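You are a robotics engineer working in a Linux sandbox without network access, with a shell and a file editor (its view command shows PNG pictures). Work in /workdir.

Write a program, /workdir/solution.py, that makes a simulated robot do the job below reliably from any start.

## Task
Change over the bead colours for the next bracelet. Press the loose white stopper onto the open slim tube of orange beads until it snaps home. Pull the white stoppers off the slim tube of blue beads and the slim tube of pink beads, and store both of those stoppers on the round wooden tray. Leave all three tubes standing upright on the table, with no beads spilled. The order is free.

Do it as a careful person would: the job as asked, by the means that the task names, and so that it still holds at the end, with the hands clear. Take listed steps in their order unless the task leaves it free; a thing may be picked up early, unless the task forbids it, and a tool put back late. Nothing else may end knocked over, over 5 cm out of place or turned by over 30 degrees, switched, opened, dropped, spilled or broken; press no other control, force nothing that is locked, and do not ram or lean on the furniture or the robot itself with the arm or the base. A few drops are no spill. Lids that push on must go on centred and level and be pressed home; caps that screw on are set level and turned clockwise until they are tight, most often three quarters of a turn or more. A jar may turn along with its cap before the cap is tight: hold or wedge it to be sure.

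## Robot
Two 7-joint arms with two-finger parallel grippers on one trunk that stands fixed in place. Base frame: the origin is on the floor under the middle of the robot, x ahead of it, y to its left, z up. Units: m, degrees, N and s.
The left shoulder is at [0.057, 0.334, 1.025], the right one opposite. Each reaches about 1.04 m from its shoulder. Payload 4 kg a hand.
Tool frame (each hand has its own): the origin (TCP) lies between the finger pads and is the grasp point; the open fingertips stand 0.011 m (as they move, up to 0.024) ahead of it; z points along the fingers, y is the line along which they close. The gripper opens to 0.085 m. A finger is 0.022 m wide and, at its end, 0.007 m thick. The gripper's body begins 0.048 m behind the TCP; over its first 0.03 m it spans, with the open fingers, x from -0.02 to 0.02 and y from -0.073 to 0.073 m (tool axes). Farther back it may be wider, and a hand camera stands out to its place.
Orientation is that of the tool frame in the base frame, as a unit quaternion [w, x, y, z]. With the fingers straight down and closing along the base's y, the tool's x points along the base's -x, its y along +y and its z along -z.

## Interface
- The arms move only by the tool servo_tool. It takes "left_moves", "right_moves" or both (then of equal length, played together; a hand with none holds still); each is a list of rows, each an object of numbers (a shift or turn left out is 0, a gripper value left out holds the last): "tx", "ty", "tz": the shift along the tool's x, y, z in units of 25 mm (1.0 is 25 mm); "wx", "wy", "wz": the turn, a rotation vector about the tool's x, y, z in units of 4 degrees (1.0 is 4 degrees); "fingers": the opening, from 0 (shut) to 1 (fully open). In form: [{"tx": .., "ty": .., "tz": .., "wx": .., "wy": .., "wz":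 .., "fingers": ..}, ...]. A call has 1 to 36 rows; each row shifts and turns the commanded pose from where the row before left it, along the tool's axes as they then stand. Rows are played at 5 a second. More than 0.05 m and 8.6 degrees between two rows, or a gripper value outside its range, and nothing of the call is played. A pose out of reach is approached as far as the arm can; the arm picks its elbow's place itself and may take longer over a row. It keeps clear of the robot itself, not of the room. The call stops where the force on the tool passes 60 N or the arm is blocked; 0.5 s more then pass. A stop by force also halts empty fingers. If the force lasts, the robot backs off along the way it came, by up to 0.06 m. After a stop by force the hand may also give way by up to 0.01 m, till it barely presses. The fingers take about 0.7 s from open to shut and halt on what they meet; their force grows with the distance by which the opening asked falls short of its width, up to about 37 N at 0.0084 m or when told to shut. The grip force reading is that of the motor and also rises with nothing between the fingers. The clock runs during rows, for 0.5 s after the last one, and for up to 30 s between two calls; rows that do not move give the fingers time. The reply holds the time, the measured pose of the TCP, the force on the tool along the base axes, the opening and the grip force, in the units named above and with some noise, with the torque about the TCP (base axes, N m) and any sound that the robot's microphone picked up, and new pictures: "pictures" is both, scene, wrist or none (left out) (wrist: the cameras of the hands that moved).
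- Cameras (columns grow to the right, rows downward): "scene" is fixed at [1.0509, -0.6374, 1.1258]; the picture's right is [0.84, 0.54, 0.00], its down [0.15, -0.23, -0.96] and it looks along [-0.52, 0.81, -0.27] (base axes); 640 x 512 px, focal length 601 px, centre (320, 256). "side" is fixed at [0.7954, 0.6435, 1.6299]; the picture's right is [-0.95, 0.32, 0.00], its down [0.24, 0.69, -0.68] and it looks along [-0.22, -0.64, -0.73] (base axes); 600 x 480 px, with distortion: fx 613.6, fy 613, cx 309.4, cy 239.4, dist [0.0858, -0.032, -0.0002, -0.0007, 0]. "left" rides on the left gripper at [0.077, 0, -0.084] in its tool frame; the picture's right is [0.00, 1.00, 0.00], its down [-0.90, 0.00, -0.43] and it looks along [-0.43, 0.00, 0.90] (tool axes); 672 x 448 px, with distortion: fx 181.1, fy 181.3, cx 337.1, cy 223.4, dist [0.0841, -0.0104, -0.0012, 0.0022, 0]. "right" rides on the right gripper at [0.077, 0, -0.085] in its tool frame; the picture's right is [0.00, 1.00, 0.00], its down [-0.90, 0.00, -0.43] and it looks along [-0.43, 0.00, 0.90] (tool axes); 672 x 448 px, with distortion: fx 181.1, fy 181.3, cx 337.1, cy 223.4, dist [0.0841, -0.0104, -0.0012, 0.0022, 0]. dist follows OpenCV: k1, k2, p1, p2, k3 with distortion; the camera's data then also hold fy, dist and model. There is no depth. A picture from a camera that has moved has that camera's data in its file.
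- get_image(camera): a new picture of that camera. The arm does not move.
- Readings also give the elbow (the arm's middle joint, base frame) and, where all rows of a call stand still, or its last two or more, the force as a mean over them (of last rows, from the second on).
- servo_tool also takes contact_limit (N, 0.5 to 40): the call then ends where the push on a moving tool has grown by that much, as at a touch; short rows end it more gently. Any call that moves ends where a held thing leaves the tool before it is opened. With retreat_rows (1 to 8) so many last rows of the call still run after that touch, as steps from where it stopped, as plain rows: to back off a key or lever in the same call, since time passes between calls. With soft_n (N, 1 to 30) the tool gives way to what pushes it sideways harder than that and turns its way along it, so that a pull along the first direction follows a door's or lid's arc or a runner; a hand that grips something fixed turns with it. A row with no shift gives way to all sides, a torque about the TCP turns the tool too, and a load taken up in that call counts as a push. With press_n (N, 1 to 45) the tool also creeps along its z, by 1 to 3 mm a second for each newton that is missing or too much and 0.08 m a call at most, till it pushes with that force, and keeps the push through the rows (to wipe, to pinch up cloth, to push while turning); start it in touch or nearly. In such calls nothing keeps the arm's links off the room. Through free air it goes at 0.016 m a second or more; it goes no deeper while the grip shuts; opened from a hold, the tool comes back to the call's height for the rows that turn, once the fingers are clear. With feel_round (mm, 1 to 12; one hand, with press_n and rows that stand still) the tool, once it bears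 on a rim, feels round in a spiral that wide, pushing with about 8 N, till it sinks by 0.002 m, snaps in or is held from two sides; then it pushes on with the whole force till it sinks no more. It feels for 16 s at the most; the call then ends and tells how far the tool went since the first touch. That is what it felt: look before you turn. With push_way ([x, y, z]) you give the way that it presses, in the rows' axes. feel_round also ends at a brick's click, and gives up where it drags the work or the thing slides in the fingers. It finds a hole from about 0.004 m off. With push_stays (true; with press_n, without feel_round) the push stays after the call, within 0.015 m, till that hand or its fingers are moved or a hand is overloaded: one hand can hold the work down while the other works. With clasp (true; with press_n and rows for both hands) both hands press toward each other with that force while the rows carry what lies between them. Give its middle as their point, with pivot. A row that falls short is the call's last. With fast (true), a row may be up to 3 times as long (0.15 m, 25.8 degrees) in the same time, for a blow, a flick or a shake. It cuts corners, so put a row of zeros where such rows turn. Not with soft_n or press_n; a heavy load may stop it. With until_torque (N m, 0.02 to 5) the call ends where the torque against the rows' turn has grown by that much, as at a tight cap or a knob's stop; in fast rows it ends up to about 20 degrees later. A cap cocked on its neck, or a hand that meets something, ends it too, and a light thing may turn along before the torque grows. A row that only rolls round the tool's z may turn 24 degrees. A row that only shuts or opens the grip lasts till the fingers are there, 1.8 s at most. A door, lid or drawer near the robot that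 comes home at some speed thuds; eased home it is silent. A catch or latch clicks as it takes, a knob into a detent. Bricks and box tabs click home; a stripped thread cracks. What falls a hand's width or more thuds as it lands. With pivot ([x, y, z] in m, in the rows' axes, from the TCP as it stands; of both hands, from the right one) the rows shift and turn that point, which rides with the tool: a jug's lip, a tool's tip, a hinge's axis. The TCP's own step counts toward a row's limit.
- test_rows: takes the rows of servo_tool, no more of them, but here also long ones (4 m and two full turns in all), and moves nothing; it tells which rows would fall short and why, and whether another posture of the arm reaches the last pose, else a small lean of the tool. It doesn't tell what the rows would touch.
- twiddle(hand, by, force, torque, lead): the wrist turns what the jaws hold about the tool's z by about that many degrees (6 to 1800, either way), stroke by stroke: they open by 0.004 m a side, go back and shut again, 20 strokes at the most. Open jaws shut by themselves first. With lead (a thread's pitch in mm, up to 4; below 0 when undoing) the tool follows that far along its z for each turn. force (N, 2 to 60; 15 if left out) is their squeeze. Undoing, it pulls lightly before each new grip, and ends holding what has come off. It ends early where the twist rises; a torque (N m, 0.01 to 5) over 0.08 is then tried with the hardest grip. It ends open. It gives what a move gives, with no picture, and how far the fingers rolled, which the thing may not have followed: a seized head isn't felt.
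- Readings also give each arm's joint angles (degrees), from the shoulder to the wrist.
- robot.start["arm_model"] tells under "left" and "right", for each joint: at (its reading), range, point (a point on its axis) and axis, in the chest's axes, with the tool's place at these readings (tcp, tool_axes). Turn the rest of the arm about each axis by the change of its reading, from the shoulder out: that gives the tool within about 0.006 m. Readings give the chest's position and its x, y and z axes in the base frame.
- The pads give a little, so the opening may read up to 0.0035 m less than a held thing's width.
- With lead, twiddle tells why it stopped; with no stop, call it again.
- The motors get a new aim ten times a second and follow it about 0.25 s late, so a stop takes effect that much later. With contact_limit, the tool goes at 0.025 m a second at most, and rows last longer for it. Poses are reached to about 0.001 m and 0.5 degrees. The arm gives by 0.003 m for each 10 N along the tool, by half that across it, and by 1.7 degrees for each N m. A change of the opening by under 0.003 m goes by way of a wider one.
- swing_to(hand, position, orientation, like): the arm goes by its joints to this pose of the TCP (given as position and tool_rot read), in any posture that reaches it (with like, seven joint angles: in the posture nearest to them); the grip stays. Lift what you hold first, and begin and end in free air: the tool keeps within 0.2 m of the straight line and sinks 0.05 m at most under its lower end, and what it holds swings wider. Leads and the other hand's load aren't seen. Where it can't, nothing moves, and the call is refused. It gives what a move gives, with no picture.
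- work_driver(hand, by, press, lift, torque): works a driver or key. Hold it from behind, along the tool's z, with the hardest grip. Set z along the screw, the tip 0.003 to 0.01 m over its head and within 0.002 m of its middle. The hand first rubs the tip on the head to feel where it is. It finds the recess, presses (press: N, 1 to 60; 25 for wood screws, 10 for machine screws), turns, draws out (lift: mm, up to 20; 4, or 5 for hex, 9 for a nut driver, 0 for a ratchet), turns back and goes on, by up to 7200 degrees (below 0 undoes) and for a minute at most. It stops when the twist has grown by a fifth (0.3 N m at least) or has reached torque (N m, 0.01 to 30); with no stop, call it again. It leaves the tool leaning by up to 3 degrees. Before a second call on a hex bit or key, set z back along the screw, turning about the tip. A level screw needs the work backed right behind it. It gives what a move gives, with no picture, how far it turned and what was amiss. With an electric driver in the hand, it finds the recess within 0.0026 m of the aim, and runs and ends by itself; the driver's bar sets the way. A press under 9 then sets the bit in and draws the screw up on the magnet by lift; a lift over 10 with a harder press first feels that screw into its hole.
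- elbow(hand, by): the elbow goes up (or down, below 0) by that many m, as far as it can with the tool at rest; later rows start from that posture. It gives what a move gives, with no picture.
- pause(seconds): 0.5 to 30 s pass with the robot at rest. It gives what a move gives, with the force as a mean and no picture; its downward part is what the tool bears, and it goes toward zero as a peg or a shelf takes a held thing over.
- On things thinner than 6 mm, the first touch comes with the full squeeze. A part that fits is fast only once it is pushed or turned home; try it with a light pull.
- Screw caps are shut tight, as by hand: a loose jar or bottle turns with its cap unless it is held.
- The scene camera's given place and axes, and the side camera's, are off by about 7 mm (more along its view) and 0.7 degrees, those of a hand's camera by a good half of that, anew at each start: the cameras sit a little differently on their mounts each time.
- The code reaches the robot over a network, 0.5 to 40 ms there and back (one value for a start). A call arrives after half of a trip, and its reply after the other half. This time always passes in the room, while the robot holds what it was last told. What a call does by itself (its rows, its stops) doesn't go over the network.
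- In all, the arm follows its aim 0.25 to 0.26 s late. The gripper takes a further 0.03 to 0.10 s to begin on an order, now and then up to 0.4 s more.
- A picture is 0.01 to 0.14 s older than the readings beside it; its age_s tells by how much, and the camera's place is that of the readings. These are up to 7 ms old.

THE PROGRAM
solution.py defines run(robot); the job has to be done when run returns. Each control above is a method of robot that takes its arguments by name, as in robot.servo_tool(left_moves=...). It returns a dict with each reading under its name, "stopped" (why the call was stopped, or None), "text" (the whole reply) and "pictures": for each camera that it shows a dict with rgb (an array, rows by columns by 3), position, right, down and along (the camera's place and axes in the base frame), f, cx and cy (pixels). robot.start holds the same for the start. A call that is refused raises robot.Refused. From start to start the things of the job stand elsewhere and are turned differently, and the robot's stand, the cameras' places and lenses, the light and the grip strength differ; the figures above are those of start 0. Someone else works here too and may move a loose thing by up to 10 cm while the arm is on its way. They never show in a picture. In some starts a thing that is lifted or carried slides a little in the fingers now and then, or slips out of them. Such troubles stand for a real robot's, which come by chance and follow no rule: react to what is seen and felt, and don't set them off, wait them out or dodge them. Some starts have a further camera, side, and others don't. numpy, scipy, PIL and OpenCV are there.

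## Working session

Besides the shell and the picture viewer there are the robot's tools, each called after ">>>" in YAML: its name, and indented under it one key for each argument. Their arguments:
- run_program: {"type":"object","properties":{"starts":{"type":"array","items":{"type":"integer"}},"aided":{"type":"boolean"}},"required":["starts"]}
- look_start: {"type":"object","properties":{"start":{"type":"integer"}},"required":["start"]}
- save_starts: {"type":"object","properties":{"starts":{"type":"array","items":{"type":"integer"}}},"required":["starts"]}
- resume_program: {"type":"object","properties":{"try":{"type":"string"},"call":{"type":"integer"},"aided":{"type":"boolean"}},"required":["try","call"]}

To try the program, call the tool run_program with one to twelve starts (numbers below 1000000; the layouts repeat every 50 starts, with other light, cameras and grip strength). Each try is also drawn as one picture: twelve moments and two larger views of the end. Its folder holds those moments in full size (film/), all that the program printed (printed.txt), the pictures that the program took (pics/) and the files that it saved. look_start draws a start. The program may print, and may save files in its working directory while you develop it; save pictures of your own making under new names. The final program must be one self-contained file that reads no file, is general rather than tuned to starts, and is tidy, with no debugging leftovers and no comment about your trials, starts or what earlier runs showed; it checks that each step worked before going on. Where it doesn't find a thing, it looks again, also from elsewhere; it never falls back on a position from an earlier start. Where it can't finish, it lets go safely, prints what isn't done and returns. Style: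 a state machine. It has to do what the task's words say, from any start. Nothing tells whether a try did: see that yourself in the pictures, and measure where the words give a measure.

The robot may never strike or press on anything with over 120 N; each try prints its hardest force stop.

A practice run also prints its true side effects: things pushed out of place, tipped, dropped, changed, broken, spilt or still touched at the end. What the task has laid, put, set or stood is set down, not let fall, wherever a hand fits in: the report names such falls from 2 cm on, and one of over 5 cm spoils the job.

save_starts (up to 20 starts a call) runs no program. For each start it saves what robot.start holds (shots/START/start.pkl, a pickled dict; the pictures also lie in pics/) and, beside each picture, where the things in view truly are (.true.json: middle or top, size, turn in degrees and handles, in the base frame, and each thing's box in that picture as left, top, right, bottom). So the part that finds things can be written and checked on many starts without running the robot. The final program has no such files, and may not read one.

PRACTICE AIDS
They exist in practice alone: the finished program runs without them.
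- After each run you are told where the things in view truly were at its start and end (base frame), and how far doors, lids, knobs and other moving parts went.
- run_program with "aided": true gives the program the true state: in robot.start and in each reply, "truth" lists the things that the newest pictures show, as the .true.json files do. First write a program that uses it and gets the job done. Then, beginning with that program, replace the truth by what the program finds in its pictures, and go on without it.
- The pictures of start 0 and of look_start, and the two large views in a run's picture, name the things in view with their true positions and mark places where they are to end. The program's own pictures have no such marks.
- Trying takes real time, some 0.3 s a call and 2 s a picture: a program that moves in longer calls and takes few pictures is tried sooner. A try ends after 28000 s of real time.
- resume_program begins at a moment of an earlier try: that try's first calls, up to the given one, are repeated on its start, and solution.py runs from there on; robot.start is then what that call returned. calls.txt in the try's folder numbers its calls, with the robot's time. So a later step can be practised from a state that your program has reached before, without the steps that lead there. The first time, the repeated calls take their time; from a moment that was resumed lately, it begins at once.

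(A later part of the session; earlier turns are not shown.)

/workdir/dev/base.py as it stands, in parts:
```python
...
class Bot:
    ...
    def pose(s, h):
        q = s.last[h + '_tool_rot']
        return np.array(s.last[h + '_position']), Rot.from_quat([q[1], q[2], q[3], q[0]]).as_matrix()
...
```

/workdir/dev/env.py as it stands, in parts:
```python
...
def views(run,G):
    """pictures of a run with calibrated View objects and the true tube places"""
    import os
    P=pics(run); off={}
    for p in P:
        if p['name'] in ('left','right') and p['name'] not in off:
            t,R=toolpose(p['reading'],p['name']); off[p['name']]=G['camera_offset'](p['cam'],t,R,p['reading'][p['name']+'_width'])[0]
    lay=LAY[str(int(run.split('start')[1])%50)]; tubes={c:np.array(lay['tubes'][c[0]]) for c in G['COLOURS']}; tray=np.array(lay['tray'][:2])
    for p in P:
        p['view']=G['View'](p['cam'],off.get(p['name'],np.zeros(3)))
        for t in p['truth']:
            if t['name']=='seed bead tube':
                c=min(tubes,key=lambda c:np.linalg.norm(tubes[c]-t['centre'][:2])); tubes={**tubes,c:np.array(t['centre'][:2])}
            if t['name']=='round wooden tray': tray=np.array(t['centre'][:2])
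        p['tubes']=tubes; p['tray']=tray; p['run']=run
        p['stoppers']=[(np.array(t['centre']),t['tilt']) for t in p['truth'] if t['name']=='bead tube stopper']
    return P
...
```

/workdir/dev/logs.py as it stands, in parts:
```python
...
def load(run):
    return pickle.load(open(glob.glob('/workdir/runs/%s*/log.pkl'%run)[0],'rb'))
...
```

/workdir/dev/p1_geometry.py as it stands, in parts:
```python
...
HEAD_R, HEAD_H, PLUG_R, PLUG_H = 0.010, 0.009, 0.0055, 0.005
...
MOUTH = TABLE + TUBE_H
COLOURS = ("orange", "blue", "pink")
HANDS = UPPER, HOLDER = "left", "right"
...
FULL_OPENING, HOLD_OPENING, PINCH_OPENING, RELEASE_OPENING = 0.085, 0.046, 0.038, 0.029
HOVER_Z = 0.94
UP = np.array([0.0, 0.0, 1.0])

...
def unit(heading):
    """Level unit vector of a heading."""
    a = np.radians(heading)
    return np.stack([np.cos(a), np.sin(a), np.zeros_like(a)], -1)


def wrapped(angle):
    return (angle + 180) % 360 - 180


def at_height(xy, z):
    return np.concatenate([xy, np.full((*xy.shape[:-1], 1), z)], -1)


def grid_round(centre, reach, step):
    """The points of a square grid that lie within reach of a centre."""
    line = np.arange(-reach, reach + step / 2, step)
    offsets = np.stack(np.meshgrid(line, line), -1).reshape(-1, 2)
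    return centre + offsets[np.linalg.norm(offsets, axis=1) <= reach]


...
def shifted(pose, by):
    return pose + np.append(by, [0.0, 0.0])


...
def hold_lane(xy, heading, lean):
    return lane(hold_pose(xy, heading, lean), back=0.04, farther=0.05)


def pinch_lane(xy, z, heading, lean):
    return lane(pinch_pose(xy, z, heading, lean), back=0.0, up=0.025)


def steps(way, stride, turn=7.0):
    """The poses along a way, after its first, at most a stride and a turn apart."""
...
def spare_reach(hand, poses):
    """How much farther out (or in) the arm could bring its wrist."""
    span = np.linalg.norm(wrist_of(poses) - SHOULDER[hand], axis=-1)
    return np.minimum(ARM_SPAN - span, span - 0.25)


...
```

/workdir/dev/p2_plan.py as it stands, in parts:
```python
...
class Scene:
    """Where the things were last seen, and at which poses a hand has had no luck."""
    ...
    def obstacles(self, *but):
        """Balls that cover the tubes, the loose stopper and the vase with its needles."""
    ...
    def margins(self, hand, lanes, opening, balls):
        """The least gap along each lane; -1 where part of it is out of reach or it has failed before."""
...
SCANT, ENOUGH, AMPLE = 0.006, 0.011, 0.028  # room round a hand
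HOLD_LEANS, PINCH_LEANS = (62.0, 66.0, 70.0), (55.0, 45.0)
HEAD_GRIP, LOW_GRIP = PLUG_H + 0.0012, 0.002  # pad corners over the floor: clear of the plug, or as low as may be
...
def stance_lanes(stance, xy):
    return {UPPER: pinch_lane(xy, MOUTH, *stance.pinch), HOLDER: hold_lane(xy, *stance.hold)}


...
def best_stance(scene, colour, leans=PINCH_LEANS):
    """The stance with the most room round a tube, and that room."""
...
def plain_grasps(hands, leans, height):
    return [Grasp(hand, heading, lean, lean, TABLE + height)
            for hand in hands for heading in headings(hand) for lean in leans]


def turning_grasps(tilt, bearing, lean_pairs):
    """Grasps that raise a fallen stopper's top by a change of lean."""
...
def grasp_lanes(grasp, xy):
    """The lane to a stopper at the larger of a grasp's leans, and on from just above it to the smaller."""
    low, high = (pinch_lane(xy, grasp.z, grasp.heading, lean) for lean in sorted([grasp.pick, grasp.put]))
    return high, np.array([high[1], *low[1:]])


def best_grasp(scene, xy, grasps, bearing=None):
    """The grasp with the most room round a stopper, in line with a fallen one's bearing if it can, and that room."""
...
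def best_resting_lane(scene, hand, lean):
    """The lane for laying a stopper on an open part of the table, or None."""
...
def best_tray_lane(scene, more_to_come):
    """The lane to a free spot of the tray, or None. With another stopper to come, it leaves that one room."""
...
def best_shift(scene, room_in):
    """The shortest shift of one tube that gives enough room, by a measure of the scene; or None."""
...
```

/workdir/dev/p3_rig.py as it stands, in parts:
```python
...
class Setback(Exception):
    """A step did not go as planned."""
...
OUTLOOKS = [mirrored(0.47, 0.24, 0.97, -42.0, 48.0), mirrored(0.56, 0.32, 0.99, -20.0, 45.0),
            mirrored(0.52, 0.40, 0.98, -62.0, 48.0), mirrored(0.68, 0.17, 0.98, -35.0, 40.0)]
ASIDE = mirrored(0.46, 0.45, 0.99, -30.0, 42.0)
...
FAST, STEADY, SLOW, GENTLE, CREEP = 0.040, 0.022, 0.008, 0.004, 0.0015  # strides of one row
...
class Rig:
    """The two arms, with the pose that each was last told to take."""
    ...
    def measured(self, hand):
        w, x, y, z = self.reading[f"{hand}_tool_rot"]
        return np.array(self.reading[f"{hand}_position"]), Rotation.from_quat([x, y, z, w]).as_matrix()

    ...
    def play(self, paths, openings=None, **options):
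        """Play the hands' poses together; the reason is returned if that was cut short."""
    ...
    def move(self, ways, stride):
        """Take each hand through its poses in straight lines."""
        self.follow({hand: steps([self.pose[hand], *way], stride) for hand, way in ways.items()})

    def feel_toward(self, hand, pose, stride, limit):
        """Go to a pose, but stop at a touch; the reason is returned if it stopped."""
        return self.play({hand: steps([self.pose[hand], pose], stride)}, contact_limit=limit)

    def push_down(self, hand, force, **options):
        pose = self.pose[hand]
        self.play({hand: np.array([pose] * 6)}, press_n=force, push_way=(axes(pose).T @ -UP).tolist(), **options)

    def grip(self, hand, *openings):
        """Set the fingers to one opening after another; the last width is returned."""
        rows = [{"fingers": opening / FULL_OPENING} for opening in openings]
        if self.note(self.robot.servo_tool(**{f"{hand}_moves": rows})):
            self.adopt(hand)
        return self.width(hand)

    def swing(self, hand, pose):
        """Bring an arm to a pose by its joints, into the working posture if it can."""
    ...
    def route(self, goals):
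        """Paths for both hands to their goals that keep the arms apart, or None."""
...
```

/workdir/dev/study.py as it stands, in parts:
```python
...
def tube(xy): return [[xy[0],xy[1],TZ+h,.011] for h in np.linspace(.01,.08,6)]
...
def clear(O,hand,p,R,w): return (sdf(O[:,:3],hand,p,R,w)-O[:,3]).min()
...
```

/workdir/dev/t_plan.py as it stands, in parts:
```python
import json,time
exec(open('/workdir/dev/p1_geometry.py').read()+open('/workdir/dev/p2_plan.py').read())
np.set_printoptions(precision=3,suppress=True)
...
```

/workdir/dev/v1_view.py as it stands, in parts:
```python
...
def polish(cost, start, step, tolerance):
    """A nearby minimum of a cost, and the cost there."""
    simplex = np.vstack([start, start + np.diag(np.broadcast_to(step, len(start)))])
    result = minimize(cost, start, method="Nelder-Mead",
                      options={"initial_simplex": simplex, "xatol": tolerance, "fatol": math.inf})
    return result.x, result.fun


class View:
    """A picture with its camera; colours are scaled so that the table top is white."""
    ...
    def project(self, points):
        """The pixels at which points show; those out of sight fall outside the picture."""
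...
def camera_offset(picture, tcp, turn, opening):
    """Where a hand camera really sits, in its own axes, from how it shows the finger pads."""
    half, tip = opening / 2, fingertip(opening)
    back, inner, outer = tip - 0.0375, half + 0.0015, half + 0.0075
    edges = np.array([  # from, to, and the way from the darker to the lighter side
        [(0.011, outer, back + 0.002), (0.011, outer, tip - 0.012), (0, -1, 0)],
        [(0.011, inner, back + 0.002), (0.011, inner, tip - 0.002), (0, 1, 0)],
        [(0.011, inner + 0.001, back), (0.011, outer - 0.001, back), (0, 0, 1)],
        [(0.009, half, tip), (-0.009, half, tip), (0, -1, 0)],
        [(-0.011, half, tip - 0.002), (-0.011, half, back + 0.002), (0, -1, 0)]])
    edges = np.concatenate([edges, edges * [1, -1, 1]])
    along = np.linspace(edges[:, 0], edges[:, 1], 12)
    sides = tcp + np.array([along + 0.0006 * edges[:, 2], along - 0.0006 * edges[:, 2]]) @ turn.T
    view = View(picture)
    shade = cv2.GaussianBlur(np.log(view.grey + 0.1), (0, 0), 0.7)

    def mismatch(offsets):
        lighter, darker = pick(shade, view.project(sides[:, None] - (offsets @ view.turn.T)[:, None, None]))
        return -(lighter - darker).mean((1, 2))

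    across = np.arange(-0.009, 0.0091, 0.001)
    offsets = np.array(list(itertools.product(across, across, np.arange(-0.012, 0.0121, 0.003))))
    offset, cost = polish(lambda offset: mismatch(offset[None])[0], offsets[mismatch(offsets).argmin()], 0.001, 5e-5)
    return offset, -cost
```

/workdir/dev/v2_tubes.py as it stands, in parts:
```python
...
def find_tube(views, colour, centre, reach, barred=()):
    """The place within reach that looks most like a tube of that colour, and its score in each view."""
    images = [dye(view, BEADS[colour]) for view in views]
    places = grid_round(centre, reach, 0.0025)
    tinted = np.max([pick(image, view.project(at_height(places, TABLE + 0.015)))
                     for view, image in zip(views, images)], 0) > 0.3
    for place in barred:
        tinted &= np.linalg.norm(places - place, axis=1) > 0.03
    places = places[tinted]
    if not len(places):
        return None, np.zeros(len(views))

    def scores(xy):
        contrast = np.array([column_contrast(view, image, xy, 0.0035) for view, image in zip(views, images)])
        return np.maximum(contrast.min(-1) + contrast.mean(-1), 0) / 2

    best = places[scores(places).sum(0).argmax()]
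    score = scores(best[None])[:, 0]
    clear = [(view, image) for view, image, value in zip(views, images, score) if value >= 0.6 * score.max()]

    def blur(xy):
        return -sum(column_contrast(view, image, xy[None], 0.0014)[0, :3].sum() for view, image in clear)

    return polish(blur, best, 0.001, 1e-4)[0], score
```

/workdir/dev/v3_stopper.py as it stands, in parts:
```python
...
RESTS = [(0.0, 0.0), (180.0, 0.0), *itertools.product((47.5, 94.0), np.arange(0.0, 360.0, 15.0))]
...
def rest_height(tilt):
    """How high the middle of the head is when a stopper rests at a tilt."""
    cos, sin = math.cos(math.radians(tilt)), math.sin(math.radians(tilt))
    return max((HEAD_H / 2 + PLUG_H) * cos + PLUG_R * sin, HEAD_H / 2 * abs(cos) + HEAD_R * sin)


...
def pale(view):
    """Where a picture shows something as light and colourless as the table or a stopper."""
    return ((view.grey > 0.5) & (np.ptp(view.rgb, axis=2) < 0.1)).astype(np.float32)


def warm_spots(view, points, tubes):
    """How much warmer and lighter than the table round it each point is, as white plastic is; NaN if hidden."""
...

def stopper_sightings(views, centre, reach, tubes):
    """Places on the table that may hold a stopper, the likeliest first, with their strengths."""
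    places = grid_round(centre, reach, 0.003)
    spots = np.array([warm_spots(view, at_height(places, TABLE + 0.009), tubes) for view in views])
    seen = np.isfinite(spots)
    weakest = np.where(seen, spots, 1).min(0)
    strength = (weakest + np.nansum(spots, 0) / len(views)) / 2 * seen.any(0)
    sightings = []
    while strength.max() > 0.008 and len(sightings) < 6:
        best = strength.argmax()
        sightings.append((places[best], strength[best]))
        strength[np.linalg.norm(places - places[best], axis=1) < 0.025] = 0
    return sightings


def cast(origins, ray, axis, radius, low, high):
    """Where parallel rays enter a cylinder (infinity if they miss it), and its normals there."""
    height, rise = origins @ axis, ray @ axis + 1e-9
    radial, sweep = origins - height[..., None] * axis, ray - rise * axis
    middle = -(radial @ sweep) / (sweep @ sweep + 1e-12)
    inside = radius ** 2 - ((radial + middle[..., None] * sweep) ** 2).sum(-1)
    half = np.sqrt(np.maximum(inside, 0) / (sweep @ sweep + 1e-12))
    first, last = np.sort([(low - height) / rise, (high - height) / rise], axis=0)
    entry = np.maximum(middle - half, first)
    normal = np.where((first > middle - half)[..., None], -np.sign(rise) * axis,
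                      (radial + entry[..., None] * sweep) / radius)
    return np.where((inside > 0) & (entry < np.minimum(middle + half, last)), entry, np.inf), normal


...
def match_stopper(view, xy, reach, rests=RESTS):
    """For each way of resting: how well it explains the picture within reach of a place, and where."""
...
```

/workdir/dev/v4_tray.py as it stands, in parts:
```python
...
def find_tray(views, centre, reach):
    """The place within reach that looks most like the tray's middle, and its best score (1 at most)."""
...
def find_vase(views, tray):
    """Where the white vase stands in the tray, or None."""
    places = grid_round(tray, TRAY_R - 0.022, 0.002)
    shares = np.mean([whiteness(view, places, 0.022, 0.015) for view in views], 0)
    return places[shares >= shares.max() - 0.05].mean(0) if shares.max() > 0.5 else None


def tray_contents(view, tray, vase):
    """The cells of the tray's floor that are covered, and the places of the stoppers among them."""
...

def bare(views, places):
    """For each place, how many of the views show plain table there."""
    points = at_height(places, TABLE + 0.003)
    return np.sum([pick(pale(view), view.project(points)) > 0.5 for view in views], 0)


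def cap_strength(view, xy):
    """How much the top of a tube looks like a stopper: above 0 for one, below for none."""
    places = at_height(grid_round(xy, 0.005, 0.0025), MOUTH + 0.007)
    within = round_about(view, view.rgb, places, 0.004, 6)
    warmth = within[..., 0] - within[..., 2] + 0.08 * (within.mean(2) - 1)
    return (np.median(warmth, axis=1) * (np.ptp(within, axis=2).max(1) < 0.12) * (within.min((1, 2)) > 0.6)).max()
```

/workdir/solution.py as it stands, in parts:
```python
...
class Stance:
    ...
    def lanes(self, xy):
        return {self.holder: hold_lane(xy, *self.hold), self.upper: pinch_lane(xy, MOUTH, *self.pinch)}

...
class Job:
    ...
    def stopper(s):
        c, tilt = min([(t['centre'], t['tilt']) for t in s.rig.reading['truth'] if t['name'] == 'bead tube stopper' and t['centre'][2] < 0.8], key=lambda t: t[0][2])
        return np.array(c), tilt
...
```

```bash
cd /workdir/dev; python - <<'E'
s=open('v4_tray.py').read()
a=s.index('def bare'); b=s.index('def cap_strength')
s=s[:a]+'''def table_map(views, known):
    """A tree of the cells that are not bare table, leaving out those round known places; and the near edge's x."""
    cells = np.dstack(np.meshgrid(np.arange(0.25, 1.2, 0.006), np.arange(-0.7, 0.7, 0.006), indexing="ij"))
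    points = at_height(cells, TABLE + 0.003)
    bare = np.any([pick(pale(view), view.project(points)) > 0.5 for view in views], 0)
    first = np.argmax(bare[:, np.abs(cells[0, :, 1]) < 0.3].mean(1) > 0.7)
    for xy in known:
        bare |= np.linalg.norm(cells - xy, axis=-1) < 0.022
    bare[:first] = False
    return cKDTree(cells[~bare]), cells[first, 0, 0]


'''+s[b:]
s=s.replace('''def cap_strength(view, xy):
    """How much the top of a tube looks like a stopper: above 0 for one, below for none."""''','''def shows_stopper(view, xy):
    """Whether the top of a tube has the warm white of a stopper."""''')
s=s.replace('''    return (np.median(warmth, axis=1) * (np.ptp(within, axis=2).max(1) < 0.12) * (within.min((1, 2)) > 0.6)).max()''',
'''    white = (np.ptp(within, axis=2).max(1) < 0.12) & (within.min((1, 2)) > 0.6)
    return np.any(white & (np.median(warmth, axis=1) > 0.015))''')
open('v4_tray.py','w').write(s)
s=open('v3_stopper.py').read()
s+='''

def likeliest_rest(evidence):
    """The tilt and bearing that the summed matches speak for."""
    tilts, bearings = np.array(RESTS).T
    tilt = tilts[evidence.argmax()]
    x, y, _ = (np.exp(4 * (evidence - evidence.max())) * (tilts == tilt)) @ unit(bearings)
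    return tilt, math.degrees(math.atan2(y, x))
'''
open('v3_stopper.py','w').write(s)
s=open('v1_view.py').read()
s+='''

class Eyes:
    """The two hand cameras; each is aligned on its own fingers in its first picture."""

    def __init__(self, rig):
        self.rig = rig
        self.offsets = {}

    def view(self, hand):
        picture = self.rig.robot.get_image(camera=hand)["pictures"][hand]
        if hand not in self.offsets:
            self.offsets[hand] = camera_offset(picture, *self.rig.measured(hand), self.rig.width(hand))
        return View(picture, self.offsets[hand])

    def views(self):
        return {hand: self.view(hand) for hand in HANDS}
'''
s=s.replace('''    offset, cost = polish(lambda offset: mismatch(offset[None])[0], offsets[mismatch(offsets).argmin()], 0.001, 5e-5)
    return offset, -cost''','''    return polish(lambda offset: mismatch(offset[None])[0], offsets[mismatch(offsets).argmin()], 0.001, 5e-5)''')
s=s.replace('''    """A nearby minimum of a cost, and the cost there."""''','''    """A nearby minimum of a cost."""''').replace('''    result = minimize(cost, start, method="Nelder-Mead",
                      options={"initial_simplex": simplex, "xatol": tolerance, "fatol": math.inf})
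    return result.x, result.fun''','''    return minimize(cost, start, method="Nelder-Mead",
                    options={"initial_simplex": simplex, "xatol": tolerance, "fatol": math.inf}).x''')
open('v1_view.py','w').write(s)
s=open('v2_tubes.py').read()
s=s.replace("return polish(blur, best, 0.001, 1e-4)[0], score","return polish(blur, best, 0.001, 1e-4), score")
open('v2_tubes.py','w').write(s)
s=open('env.py').read()
s=s.replace("p['reading'][p['name']+'_width'])[0]","p['reading'][p['name']+'_width'])")
open('env.py','w').write(s)
E
cat > m1_job.py <<'E'


# ------------------------------------------------------------------ the state machine

class State(Enum):
    WAKE = auto()      # bring the arms into their working posture
    SURVEY = auto()    # find the tubes and the tray
    CHOOSE = auto()    # decide what the stopper in turn needs next
    FIND = auto()      # look for a stopper that lies loose
    INSPECT = auto()   # go to it and see how it lies
    PICK = auto()      # pick it up
    TURN = auto()      # or turn a fallen one toward upright
    LAY_DOWN = auto()  # put it on an open part of the table, to grip it anew
    SHIFT = auto()     # move a tube a little, to make room for the hands
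    HOLD = auto()      # take hold of a tube
    PRESS = auto()     # press the stopper home
    PULL = auto()      # pull the stopper off
    STORE = auto()     # set it down on the tray
    WITHDRAW = auto()  # let go of any tube and bring the hands up
    RECOVER = auto()   # the same after a setback, then look at everything again
    CHECK = auto()     # see that the result holds, with the hands clear
    DONE = auto()


class Where(Enum):
    """Where a tube's stopper is."""
    TABLE = auto()
    HAND = auto()
    TUBE = auto()  # on its tube: still to be pulled off, or to be pressed home
    HOME = auto()


GOALS = {"orange": "the orange tube's stopper is pressed home",
         "blue": "the blue tube's stopper is on the tray",
         "pink": "the pink tube's stopper is on the tray"}
MOST_ROUNDS, MOST_STRIKES = 45, 4  # choices for one stopper; setbacks with no choice in between
SURE_SIGHTING, FAINT_SIGHTING = 0.036, 0.018
Grip = namedtuple("Grip", "hand lean width level head")  # head: where the stopper's head is in the tool frame


class Job:
    """Each state is the method of that name; it returns the next state or raises a Setback."""

    def __init__(self, robot):
        self.rig = Rig(robot)
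        self.eyes = Eyes(self.rig)
        self.scene = Scene()
        self.todo = list(COLOURS)
        self.where = {"orange": Where.TABLE, "blue": Where.TUBE, "pink": Where.TUBE}
        self.rounds = self.strikes = 0
        self.lanes = {}         # for each hand that is down: its lane and the opening to leave with
        self.grip = None        # the hold on a stopper, while a hand has one
        self.grasp = self.stance = self.room_in = None
        self.evidence = None    # how well each of RESTS matches the loose stopper
        self.untouched = True   # the loose stopper has not been handled yet
        self.decoys = []        # places where something looked like a moved tube
        self.misses = []        # places where a stopper was expected in vain
        self.overview = None

    def run(self):
        state = State.WAKE
        while state is not State.DONE:
            try:
                state = getattr(self, state.name.lower())()
            except (Setback, self.rig.robot.Refused) as setback:
                print(f"{state.name}: {setback}")
                self.strikes += 1
                state = State.RECOVER if self.strikes <= MOST_STRIKES else State.DONE
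        self.report()

    def report(self):
        undone = [GOALS[colour] for colour in COLOURS if self.where[colour] is not Where.HOME]
        undone += [f"the {colour} tube is seen standing" for colour in COLOURS if colour not in self.scene.tubes]
        print("Not done: " + "; ".join(undone) if undone else "The job is done.")

    @property
    def colour(self):
        """The tube whose stopper is in turn."""
        return self.todo[0]

    # -------------------------------------------------------------- looking about and deciding

    def wake(self):
        for hand in HANDS:
            self.rig.swing(hand, OUTLOOKS[0][hand])
        return State.SURVEY

    def survey(self):
        scene, known, middle = self.scene, self.scene.tubes, np.array([0.72, 0.0])
        scene.tubes, scene.tray = {}, None
        for number, views in enumerate(self.outlooks()):
            for colour in set(COLOURS) - set(scene.tubes):
                xy, scores = find_tube(views, colour, middle, 0.56)
                unmoved = xy is not None and np.linalg.norm(xy - known.get(colour, np.inf)) < 0.015
                if scores.sum() > (0.55 if unmoved else 0.85):
                    scene.tubes[colour] = xy
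            tray, score = find_tray(views, middle, 0.5)
            if scene.tray is None and score > 0.4:
                scene.tray, scene.vase = tray, find_vase(views, tray)
            if number == 0:
                self.overview = views
            if len(scene.tubes) == len(COLOURS) and scene.tray is not None:
                break
        scene.covered, scene.edge = table_map(self.overview, scene.tubes.values())
        return State.CHOOSE

    def choose(self):
        self.strikes = 0
        if not self.todo:
            return State.CHECK
        scene, colour, where = self.scene, self.colour, self.where[self.colour]
        at_tube = colour == "orange" or where is Where.TUBE
        self.rounds += 1
        if where is Where.HOME:
            return self.next_stopper()
        if self.rounds > MOST_ROUNDS:
            return self.give_up("too many attempts")
        if (at_tube and colour not in scene.tubes) or (colour != "orange" and scene.tray is None):
            return self.give_up("its tube or the tray is nowhere to be seen")
        if where is Where.TABLE and scene.loose is None:
            return State.FIND
        if where is Where.HAND and (self.grip.hand != UPPER or (at_tube and not self.grip.level)):
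            return State.LAY_DOWN
        if at_tube:
            self.stance, room = best_stance(scene, colour, [self.grip.lean] if self.grip else PINCH_LEANS)
            if room < ENOUGH and self.grip is None and self.plan_shift(lambda then: best_stance(then, colour)[1]):
                return State.SHIFT
            if room < SCANT:
                return State.LAY_DOWN if self.grip else self.give_up("no room at its tube")
        if where is Where.TABLE:
            return self.plan_grasp()
        return State.HOLD if at_tube else State.STORE

    def plan_shift(self, room_in):
        self.move = best_shift(self.scene, room_in)
        return self.move is not None

    def plan_grasp(self):
        """Choose the most useful kind of grasp that there is room for."""
        scene = self.scene
        tilt, bearing = likeliest_rest(self.evidence)
        if self.colour != "orange":
            kinds = [plain_grasps([UPPER], (55.0, 45.0, 25.0), LOW_GRIP)]
        elif tilt == 0:
            leans = [lean for lean in PINCH_LEANS
                     if lean == self.stance.pinch[1] or best_stance(scene, "orange", [lean])[1] >= ENOUGH]
            kinds = [plain_grasps([UPPER], leans, HEAD_GRIP)]
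        else:
            full, half = ((60.0, -15.0), (55.0, -20.0)), ((55.0, 8.0), (40.0, -7.0))
            swings = [full] * (tilt > 90) + [half] * (tilt < 180)
            kinds = [turning_grasps(tilt, bearing, leans) for leans in swings]
        anyhow = plain_grasps(HANDS, (55.0, 30.0, 10.0, -10.0), LOW_GRIP)
        for grasps, needed in [*zip(kinds, itertools.repeat(0.008)), (anyhow, 0.004)]:
            self.grasp, room = best_grasp(scene, scene.loose, grasps, bearing if 0 < tilt < 180 else None)
            if room >= needed:
                return State.INSPECT
        if self.plan_shift(lambda then: best_grasp(then, scene.loose, anyhow)[1]):
            return State.SHIFT
        return self.give_up("no room to pick it up")

    def next_stopper(self):
        self.todo.pop(0)
        self.rounds, self.scene.loose = 0, None
        return State.CHOOSE

    def give_up(self, reason):
        if self.grip and self.rounds <= MOST_ROUNDS + MOST_STRIKES:
            self.rounds = max(self.rounds, MOST_ROUNDS)
            return State.LAY_DOWN
        print(f"Giving up on the {self.colour} tube's stopper: {reason}")
        return State.DONE if self.grip else self.next_stopper()

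    def find(self):
        scene, best = self.scene, (FAINT_SIGHTING, None, None)
        for number, views in enumerate(self.outlooks()):
            for xy, strength in stopper_sightings(views, scene):
                matches = [match_stopper(view, xy, 0.006)[0] for view in views]
                misses = sum(np.linalg.norm(xy - miss) < 0.02 for miss in self.misses)
                merit = strength * np.max(matches) * 0.7 ** misses * (misses < 3)
                if merit > best[0]:
                    best = merit, xy, np.sum(matches, 0)
            if best[0] > SURE_SIGHTING:
                break
            if number == 0 and self.colour != "orange" and self.count_on_tray() > self.stored():
                self.where[self.colour] = Where.HOME
                return State.CHOOSE
        _, scene.loose, self.evidence = best
        if scene.loose is None:
            return self.give_up("it is nowhere to be seen")
        self.evidence[0] += 0.6 * self.untouched
        return State.CHOOSE

    def check(self):
        self.survey()
        orange = self.scene.tubes.get("orange")
        if self.where["orange"] is Where.HOME and orange is not None:
            if not any(shows_stopper(view, orange) for views in self.outlooks() for view in views):
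                self.where["orange"] = Where.TABLE
                self.todo.append("orange")
                return State.CHOOSE
        return State.DONE

    # -------------------------------------------------------------- handling a loose stopper

    def inspect(self):
        scene, hand = self.scene, self.grasp.hand
        tilt, bearing = likeliest_rest(self.evidence)
        self.go_over({hand: np.vstack(grasp_lanes(self.grasp, scene.loose))}, {hand: PINCH_OPENING})
        views = self.eyes.views()
        self.confirm_surroundings(views)
        self.sight_loose(views[hand], 0.014)
        self.descend({hand: (grasp_lanes(self.grasp, scene.loose)[0], PINCH_OPENING)}, "loose")
        self.sight_loose(self.eyes.view(hand), 0.007)
        seen_tilt, seen_bearing = likeliest_rest(self.evidence)
        if self.colour == "orange" and (seen_tilt != tilt or abs(wrapped(seen_bearing - bearing)) > 12):
            return State.WITHDRAW
        self.lanes[hand] = grasp_lanes(self.grasp, scene.loose)[0], PINCH_OPENING
        return State.PICK if self.grasp.pick == self.grasp.put else State.TURN

    def sight_loose(self, view, reach):
        """Refine the loose stopper's place and rest from a close view."""
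        matches, places = match_stopper(view, self.scene.loose, reach)
        warmth = warm_spots(view, at_height(places[[matches.argmax()]], TABLE + 0.009), [])[0]
        if matches.max() < 0.8 or not warmth > 0.01:
            self.misses.append(self.scene.loose)
            self.scene.loose = None
            raise Setback("no stopper where one was seen")
        self.evidence = self.evidence + matches
        self.scene.loose = places[self.evidence.argmax()]

    def pick(self):
        hand, heading, lean, _, z = self.grasp
        near, there = pinch_lane(self.scene.loose, z, heading, lean)[1:]
        xy, self.scene.loose, self.untouched = self.scene.loose, None, False
        self.rig.move({hand: [near]}, SLOW)
        self.pinch(hand, there, np.append(xy, TABLE + rest_height(0)), level=z == TABLE + HEAD_GRIP)
        self.where[self.colour] = Where.HAND
        self.rig.move({hand: [near]}, SLOW)
        return State.WITHDRAW

    def turn(self):
        hand, heading, _, lean, z = self.grasp
        near, there = pinch_lane(self.scene.loose, z, heading, lean)[1:]
        self.pick()
        self.rig.move({hand: [near]}, SLOW)
        self.set_down(there, PINCH_OPENING)
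        self.rig.move({hand: [near]}, SLOW)
        return State.WITHDRAW

    def lay_down(self):
        hand = self.grip.hand
        way = best_resting_lane(self.scene, hand, self.grip.lean)
        if way is None:
            raise Setback("no open spot on the table")
        self.go_over({hand: way})
        self.confirm_surroundings(self.eyes.views())
        self.descend({hand: (way, PINCH_OPENING)})
        self.set_down(way[2], PINCH_OPENING)
        return State.WITHDRAW

    def store(self):
        before = self.count_on_tray()
        way = best_tray_lane(self.scene, more_to_come=len(self.todo) > 1)
        if way is None:
            raise Setback("no free spot on the tray")
        self.go_over({UPPER: way})
        self.confirm_surroundings(self.eyes.views())
        self.descend({UPPER: (way, RELEASE_OPENING)})
        tray, score = find_tray([self.eyes.view(UPPER)], self.scene.tray, 0.03)
        if score < 0.25 or np.linalg.norm(tray - self.scene.tray) > 0.008:
            raise Setback("the tray is not where it was")
        self.set_down(way[2], RELEASE_OPENING)
        self.withdraw()
        if self.count_on_tray() > before:
            self.where[self.colour] = Where.HOME
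        return State.CHOOSE

    # -------------------------------------------------------------- working at a tube

    def shift(self):
        rig, (colour, hand, hold, goal) = self.rig, self.move
        self.take_tube(colour, hand, lambda xy: {hand: hold_lane(xy, *hold)})
        way, opening = self.lanes[hand]
        raised = shifted(way[2], 0.003 * UP)
        carry = steps([way[2], raised, shifted(raised, [*(goal - self.scene.tubes[colour]), 0])], GENTLE)
        stopped = rig.play({hand: carry})
        rig.feel_toward(hand, shifted(rig.pose[hand], -0.005 * UP), CREEP, 3.0)
        self.lanes[hand] = shifted(way, [*(rig.pose[hand] - way[2])[:2], 0]), opening
        if stopped:
            raise Setback(stopped)
        self.withdraw()
        return State.SURVEY

    def hold(self):
        self.take_tube(self.colour, HOLDER, lambda xy: stance_lanes(self.stance, xy))
        return State.PRESS if self.colour == "orange" else State.PULL

    def press(self):
        rig, way = self.rig, self.lanes[UPPER][0]
        mouth = np.append(self.scene.tubes["orange"], MOUTH)
        carried = self.grip is not None
        if not carried:
            self.pinch(UPPER, shifted(way[2], 0.002 * UP), mouth + (0.001 + HEAD_H / 2) * UP, level=True)
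        rig.sounds = ""
        for spiral in (4, 7) if carried else ():
            if not self.grip_is_firm():
                break
            for _ in range(2):
                miss = mouth + (0.005 + rest_height(0)) * UP - self.head_place()
                rig.move({UPPER: [shifted(rig.pose[UPPER], miss)]}, SLOW)
            rig.push_down(UPPER, 20, feel_round=spiral)
            if "snap" in rig.sounds or self.plug_depth() > 0.002:
                break
        if "snap" not in rig.sounds and rig.width(UPPER) > LEAST_WIDTH:
            if self.plug_depth() < 0.002:
                self.grip = self.grip._replace(level=False)
                return State.WITHDRAW
            rig.push_down(UPPER, 30)
        self.release(PINCH_OPENING)
        rig.move({UPPER: way[1:2]}, SLOW)
        if "snap" in rig.sounds:
            self.where["orange"] = Where.HOME
        else:
            self.where["orange"] = Where.TUBE if shows_stopper(self.eyes.view(HOLDER), mouth[:2]) else Where.TABLE
        return State.WITHDRAW

    def pull(self):
        rig, xy, way = self.rig, self.scene.tubes[self.colour], self.lanes[UPPER][0]
        there = shifted(way[2], -0.0015 * UP)
        self.pinch(UPPER, there, np.append(xy, MOUTH + HEAD_H / 2), level=True)
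        rig.sounds = ""
        rig.play({UPPER: steps([there, way[1]], GENTLE)})
        if "pop" in rig.sounds:
            self.where[self.colour] = Where.HAND
            return State.WITHDRAW
        if rig.width(UPPER) > LEAST_WIDTH:
            rig.feel_toward(UPPER, there, GENTLE, 15.0)
        self.release(PINCH_OPENING)
        rig.move({UPPER: way[1:2]}, SLOW)
        if not shows_stopper(self.eyes.view(HOLDER), xy):
            self.where[self.colour] = Where.TABLE
        return State.WITHDRAW

    def withdraw(self):
        rig = self.rig
        self.notice_loss()
        for hand in sorted(self.lanes, key=HANDS.index):
            way, opening = self.lanes[hand]
            if rig.width(hand) < opening - 0.004 and not (self.grip and self.grip.hand == hand):
                rig.grip(hand, 0.024, (0.024 + opening) / 2, opening)
            if rig.pose[hand][2] < way[1, 2] + 0.01 and np.abs(rig.pose[hand] - way[1]).max() > 0.003:
                rig.move({hand: way[1:2]}, SLOW)
        if self.lanes:
            rig.move({hand: way[:1] for hand, (way, _) in self.lanes.items()}, STEADY)
        self.lanes = {}
        self.notice_loss()
        return State.CHOOSE

    def recover(self):
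        if not self.notice_loss():
            for hand, (way, _) in self.lanes.items():
                self.scene.failed[hand].append(way[2])
        self.withdraw()
        return State.SURVEY

    # -------------------------------------------------------------- steps that the states share

    def outlooks(self):
        """Go from one outlook to the next, and give both cameras' views from each."""
        for poses in OUTLOOKS:
            ways = {hand: np.array([pose]) for hand, pose in poses.items()}
            if self.grip:
                ways[self.grip.hand][0, 0] = max(poses[UPPER][0], self.scene.edge + 0.1)
            self.rig.go_over(ways)
            yield list(self.eyes.views().values())

    def go_over(self, ways, openings=None):
        """Hover over the ways; one that can't be taken is not chosen again."""
        short = self.rig.go_over(ways, openings)
        for hand in set(short) & set(ways):
            self.scene.failed[hand].append(ways[hand][-1])
        if short:
            raise Setback("out of reach")

    def descend(self, lanes, *but):
        """Come down the lanes to just short of their ends, if they are still clear."""
        for hand, (way, opening) in lanes.items():
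            if self.scene.margins(hand, way, opening, self.scene.obstacles(*but))[0] < 0.002:
                self.scene.failed[hand].append(way[2])
                raise Setback("the way down is not clear")
        self.lanes = lanes
        self.rig.move({hand: way[:2] for hand, (way, _) in lanes.items()}, STEADY)

    def confirm_surroundings(self, views):
        """Make sure that no tube, nor the tray, shows somewhere else than it was last seen."""
        views, scene = list(views.values()), self.scene
        for colour, xy in scene.tubes.items():
            if find_tube(views, colour, xy, 0.02)[1].max() < 0.4:
                there, scores = find_tube(views, colour, xy, 0.13, self.decoys)
                if scores.max() > 0.6:
                    self.decoys.append(there)
                    raise Setback(f"the {colour} tube may have been moved")
        if scene.tray is not None:
            tray, score = find_tray(views, scene.tray, 0.13)
            if score > 0.4 and np.linalg.norm(tray - scene.tray) > 0.025:
                raise Setback("the tray has been moved")

    def stored(self):
        return sum(self.where[colour] is Where.HOME for colour in ("blue", "pink"))

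    def count_on_tray(self):
        """Look down on the tray, note its place and what covers it, and count the stoppers on it."""
        scene = self.scene
        self.go_over({UPPER: np.array([[*(scene.tray - 0.135 * unit(-50.0)[:2]), HOVER_Z, -50.0, 42.0]])})
        view = self.eyes.view(UPPER)
        tray, score = find_tray([view], scene.tray, 0.13)
        if score < 0.5 or np.linalg.norm(tray - scene.tray) > 0.025:
            raise Setback("the tray is not where it was")
        scene.tray, scene.vase = tray, find_vase([view], tray)
        scene.on_tray, stoppers = tray_contents(view, tray, scene.vase)
        return len(stoppers)

    def take_tube(self, colour, hand, lanes_at):
        """Come down beside a tube, correcting by sight, and shut a hand round it."""
        rig, scene = self.rig, self.scene

        def sight(view, reach):
            xy, scores = find_tube([view], colour, scene.tubes[colour], reach)
            if scores.max() < 0.45:
                scene.failed[hand].append(lanes_at(scene.tubes[colour])[hand][2])
                raise Setback(f"the {colour} tube is not where it was")
            scene.tubes[colour] = xy
            return {each: (way, HOLD_OPENING if each == hand else PINCH_OPENING) for each, way in lanes_at(xy).items()}

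        self.go_over(lanes_at(scene.tubes[colour]), {hand: HOLD_OPENING})
        views = self.eyes.views()
        self.confirm_surroundings(views)
        self.descend(sight(views[hand], 0.025), colour)
        self.lanes = sight(self.eyes.view(hand), 0.012)
        rig.move({each: way[1:2] for each, (way, _) in self.lanes.items()}, SLOW)
        rig.move({hand: self.lanes[hand][0][2:]}, SLOW)
        if not 0.015 < rig.grip(hand, 0.030, 0.022, 0.0) < 0.022:
            raise Setback("the fingers found no tube")
        position, turn = rig.measured(hand)
        across = turn[:2, 1]
        scene.tubes[colour] = scene.tubes[colour] + across * (across @ (position[:2] - scene.tubes[colour]))

    def pinch(self, hand, pose, head, level):
        """Come down round a stopper, whose head is at a known place, and shut the fingers on it."""
        rig = self.rig
        if rig.width(hand) < PINCH_OPENING - 0.003 or rig.width(hand) > PINCH_OPENING + 0.003:
            rig.grip(hand, PINCH_OPENING)
        stopped = rig.feel_toward(hand, pose, GENTLE, 5.0)
        if stopped or not LEAST_WIDTH < rig.grip(hand, 0.028, 0.022, 0.0) < 0.024:
            raise Setback(stopped or "the fingers found no stopper")
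        position, turn = rig.measured(hand)
        self.grip = Grip(hand, pose[4], rig.width(hand), level, turn.T @ (head - position) * [1, 0, 1])

    def head_place(self):
        position, turn = self.rig.measured(self.grip.hand)
        return position + turn @ self.grip.head

    def plug_depth(self):
        """How far the held stopper's plug is below the mouth of a tube."""
        return MOUTH + rest_height(0) - self.head_place()[2]

    def grip_is_firm(self):
        """A stopper that has slid in the fingers lets them shut a little further."""
        return self.rig.width(self.grip.hand) > self.grip.width - 0.0008

    def notice_loss(self):
        """Whether the stopper has left the fingers; it is then to be looked for."""
        lost = self.grip is not None and self.rig.width(self.grip.hand) < LEAST_WIDTH
        if lost:
            self.release(PINCH_OPENING)
        return lost

    def release(self, opening):
        hand, self.grip = self.grip.hand, None
        if self.where[self.colour] is Where.HAND:
            self.where[self.colour] = Where.TABLE
        self.rig.grip(hand, 0.024, (0.024 + opening) / 2, opening)

    def set_down(self, pose, opening):
        """Lower the held stopper until it or the fingers touch, and let go."""
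        hand = self.grip.hand
        self.rig.move({hand: [shifted(pose, 0.014 * UP)]}, SLOW)
        self.rig.feel_toward(hand, shifted(pose, -0.001 * UP), CREEP, 3.0)
        self.release(opening)


def run(robot):
    Job(robot).run()
E
python - <<'E'
s=open('/workdir/dev/v3_stopper.py').read()
a=s.index('def stopper_sightings'); b=s.index('def cast')
s=s[:a]+'''def stopper_sightings(views, scene):
    """The few places on the table that stand out most like a stopper, with their strengths."""
    places = grid_round(np.array([scene.edge + 0.15, 0.0]), 0.54, 0.003)
    places = places[places[:, 0] > scene.edge]
    spots = np.array([warm_spots(view, at_height(places, TABLE + 0.009), scene.tubes.values()) for view in views])
    seen = np.isfinite(spots)
    weakest = np.where(seen, spots, 1).min(0)
    strength = (weakest + np.nansum(spots, 0) / len(views)) / 2 * seen.any(0)
    sightings = []
    while strength.max() > 0.012 and len(sightings) < 6:
        best = strength.argmax()
        sightings.append((places[best], strength[best]))
        strength[np.linalg.norm(places - places[best], axis=1) < 0.025] = 0
    return sightings


'''+s[b:]
open('/workdir/dev/v3_stopper.py','w').write(s)
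s=open('/workdir/dev/p1_geometry.py').read()
s=s.replace("HOVER_Z = 0.94\n","LEAST_WIDTH = 0.011  # fingers that shut further hold no stopper\nHOVER_Z = 0.94\n")
open('/workdir/dev/p1_geometry.py','w').write(s)
E
cat > d_tail.py <<'E'


# ---- development logging (not part of the final program)
import pickle, time as _time
np.set_printoptions(precision=4, suppress=True, linewidth=160)

class Logged:
    def __init__(s, robot):
        s._r = robot; s.start = robot.start; s.Refused = robot.Refused; s.log = [('start', 'start', {}, robot.start)]; s.tag = ''; s.notes = []
    def say(s, *a):
        s.notes.append('%d %s' % (len(s.log), ' '.join(map(str, a))))
    def __getattr__(s, name):
        f = getattr(s._r, name)
        def call(**kw):
            try: rep = f(**kw)
            except s.Refused as e:
                s.say('   REFUSED', name, str(e)[:150]); raise
            s.log.append((s.tag, name, kw, rep))
            extra = [l for l in rep['text'].split('\n') if not l.startswith(('left', 'right', 'time_s', 'chest'))] if name != 'test_rows' else rep['text']
            if name == 'test_rows':
                if 'would fall short' in extra: s.say('   test', extra[:300])
            elif name != 'get_image' and (extra or rep['stopped']): s.say('  ', rep.get('time_s'), str([e[:80] for e in extra]))
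            return rep
        return call

def run(robot):
    robot = Logged(robot); job = Job(robot); trail = []
    def wrap(name):
        f = getattr(job, name)
        def g():
            old = robot.tag; outer = not old
            if outer: robot.tag = '%s %s' % (job.todo[0] if job.todo else 'end', name)
            t0 = _time.process_time()
            try:
                r = f()
            except Exception as e:
                if outer: robot.say('  !!', name, e)
                raise
            finally:
                robot.tag = old
            if outer:
                sc = job.scene; info = ''
                if name == 'survey': info = '%s tray %s vase %s edge %.3f' % ({c[0]: v for c, v in sc.tubes.items()}, sc.tray, sc.vase, sc.edge)
                if name in ('find', 'inspect') and sc.loose is not None:
                    T = np.array([r_[0] for r_ in RESTS]); t, b = likeliest_rest(job.evidence)
                    info = '%s rest %d %d margin %.2f' % (sc.loose, t, b, job.evidence.max() - job.evidence[T != t].max())
                if name == 'choose': info = {State.INSPECT: job.grasp, State.HOLD: job.stance, State.SHIFT: getattr(job, 'move', None)}.get(r, '')
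                if name in ('pick', 'pull'): info = job.grip
                if name == 'hold': info = '%s w %s' % (sc.tubes[job.colour], job.rig.width(HOLDER))
                if name not in ('withdraw',) and (name != 'choose' or info):
                    robot.say(job.rig.reading['time_s'], name, '->', r.name, str(info).replace('np.float64', '').replace('array', ''), '(cpu %.1f)' % (_time.process_time() - t0))
                if name not in ('withdraw', 'choose'): trail.append(name)
            return r
        setattr(job, name, g)
    for state in State:
        if state is not State.DONE: wrap(state.name.lower())
    try:
        if 'HOOK' in globals(): HOOK(job, robot)
        job.run()
    finally:
        print(job.rig.reading['time_s'], ' '.join(trail))
        open('notes.txt', 'w').write('\n'.join(robot.notes) + '\n')
        pickle.dump(robot.log, open('log.pkl', 'wb'))
E
cat > mk.sh <<'E'
cd /workdir/dev; cat p1_geometry.py p2_plan.py p3_rig.py v1_view.py v2_tubes.py v3_stopper.py v4_tray.py m1_job.py > final.py
if [ "$1" = final ]; then cp final.py ../solution.py; else cat final.py d_tail.py $1 > ../solution.py; fi
python -m pyflakes final.py 2>/dev/null; python -c "import ast;ast.parse(open('/workdir/solution.py').read())"; wc -l final.py; awk 'length>120{print FILENAME": "FNR" too long"}' final.py
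E
bash mk.sh; cat > t_route.py <<'E'
import json,time
exec(open('/workdir/dev/final.py').read())
np.set_printoptions(precision=3,suppress=True)
L=json.load(open('/workdir/dev/layouts.json'))
print([round(float(spare_reach('left',p['left'])),3) for p in OUTLOOKS+[ASIDE]])
class R(Rig):
    def __init__(s): s.pose=dict(OUTLOOKS[0])
    def width(s,h): return .02
for k,l in L.items():
    sc=Scene(); sc.tray=np.array(l['tray'][:2]); sc.vase=sc.tray+[-.035,-.028]; sc.tubes={c:np.array(l['tubes'][c[0]]) for c in COLOURS}; sc.loose=sc.tray-[.214,.151]
    sc.edge=sc.tray[0]-.36; sc.covered=cKDTree(np.vstack([grid_round(sc.tray,.07,.005),[[sc.edge,y] for y in np.arange(-.7,.7,.005)],[[sc.tray[0]+.06,y] for y in np.arange(-.7,.7,.005)]]))
    r=R(); out=[]; t=time.time()
    def go(g):
        g={h:g.get(h,ASIDE[h]) for h in HANDS}; p=r.route(g)
        if p is None: out.append('NONE%s'%[round(float(spare_reach(h,g[h])),3) for h in g]); r.pose.update(g); return
        out.append(len(p['left'])); r.pose={h:p[h][-1] for h in HANDS}
    g,room=best_grasp(sc,sc.loose,plain_grasps([UPPER],PINCH_LEANS,HEAD_GRIP))
    if room<.008:
        g,room=best_grasp(sc,sc.loose,plain_grasps(HANDS,(55.,30.,10.,-10.),LOW_GRIP)); out.append('anyhow %s %d %d %d'%(g.hand,g.heading,g.pick,room*1000)); w=best_resting_lane(sc,g.hand,g.pick); out.append(w[2])
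    go({g.hand:grasp_lanes(g,sc.loose)[0][0]})
    for c in COLOURS:
        st,rm=best_stance(sc,c)
        if rm<ENOUGH:
            m=best_shift(sc,lambda then:best_stance(then,c)[1]); out.append('%s %d SHIFT %s'%(c,rm*1000,m and (m.colour,m.hand,int(m.hold[0]),m.goal-sc.tubes[m.colour])))
            if m is None: continue
            sc.tubes[m.colour]=m.goal; st,rm=best_stance(sc,c)
        sc.loose=None
        ln=stance_lanes(st,sc.tubes[c]); go({h:ln[h][0] for h in HANDS})
        if c!='orange': go({'left':np.array([*(sc.tray-0.135*unit(-50.0)[:2]),HOVER_Z,-50.,42.])})
    go(OUTLOOKS[0])
    if any(not isinstance(o,int) for o in out): print(k,out,'%.1f'%(time.time()-t))
E
export OMP_NUM_THREADS=1; python t_route.py
```

```text
1463 final.py
final.py: 565 too long
final.py: 783 too long
final.py: 926 too long
[0.041, 0.104, 0.223, 0.227, 0.119]
1 [18, 15, 'NONE[0.156, 0.133]', 'NONE[0.151, 0.119]', 31, 31, 14] 0.1
6 ['anyhow right -20 -10 16', array([  0.581,   0.044,   0.788, -40.   , -10.   ]), 13, 24, 14, 28, 26, 26, 13] 0.3
9 [18, 17, 9, 'NONE[0.151, 0.119]', 'NONE[0.233, 0.151]', 'NONE[0.151, 0.119]', 14] 0.1
12 [17, 9, 15, 23, "pink -1000 SHIFT ('blue', 'left', -40, array([ 0.   , -0.045]))", 30, 30, 12] 1.6
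15 [18, 7, 20, 22, 'NONE[0.166, 0.204]', 'NONE[0.151, 0.119]', 14] 0.1
17 [15, 18, 7, 15, 'NONE[0.122, 0.046]', 'NONE[0.2, 0.119]', 11] 0.1
18 [18, 15, 14, 28, 'NONE[0.201, 0.044]', 'NONE[0.199, 0.119]', 12] 0.1
19 [16, 9, 'NONE[0.069, 0.036]', 'NONE[0.152, 0.119]', 30, 30, 13] 0.1
25 [19, 19, 5, 22, 'NONE[0.101, 0.169]', 'NONE[0.102, 0.119]', 16] 0.1
26 [19, "orange -1000 SHIFT ('orange', 'left', 0, array([-0.022, -0.039]))", 20, 17, 21, 33, 33, 16] 1.2
30 [15, 17, 14, 20, 'NONE[0.145, 0.111]', 'NONE[0.2, 0.119]', 11] 0.1
31 [17, 15, "blue -28 SHIFT ('blue', 'left', 0, array([-0.11,  0.  ]))", 10, 19, 23, 23, 16] 1.9
34 [17, 16, 'NONE[0.217, 0.06]', 'NONE[0.199, 0.119]', 17, 17, 12] 0.1
38 [20, 18, 6, 21, 'NONE[0.224, 0.11]', 'NONE[0.145, 0.119]', 15] 0.1
39 [19, 17, "blue -1000 SHIFT ('pink', 'left', -40, array([-0.025,  0.   ]))", 10, 24, "pink -1000 SHIFT ('orange', 'left', -20, array([ 0.   , -0.025]))", 'NONE[0.118, 0.177]', 'NONE[0.102, 0.119]', 16] 2.0
```

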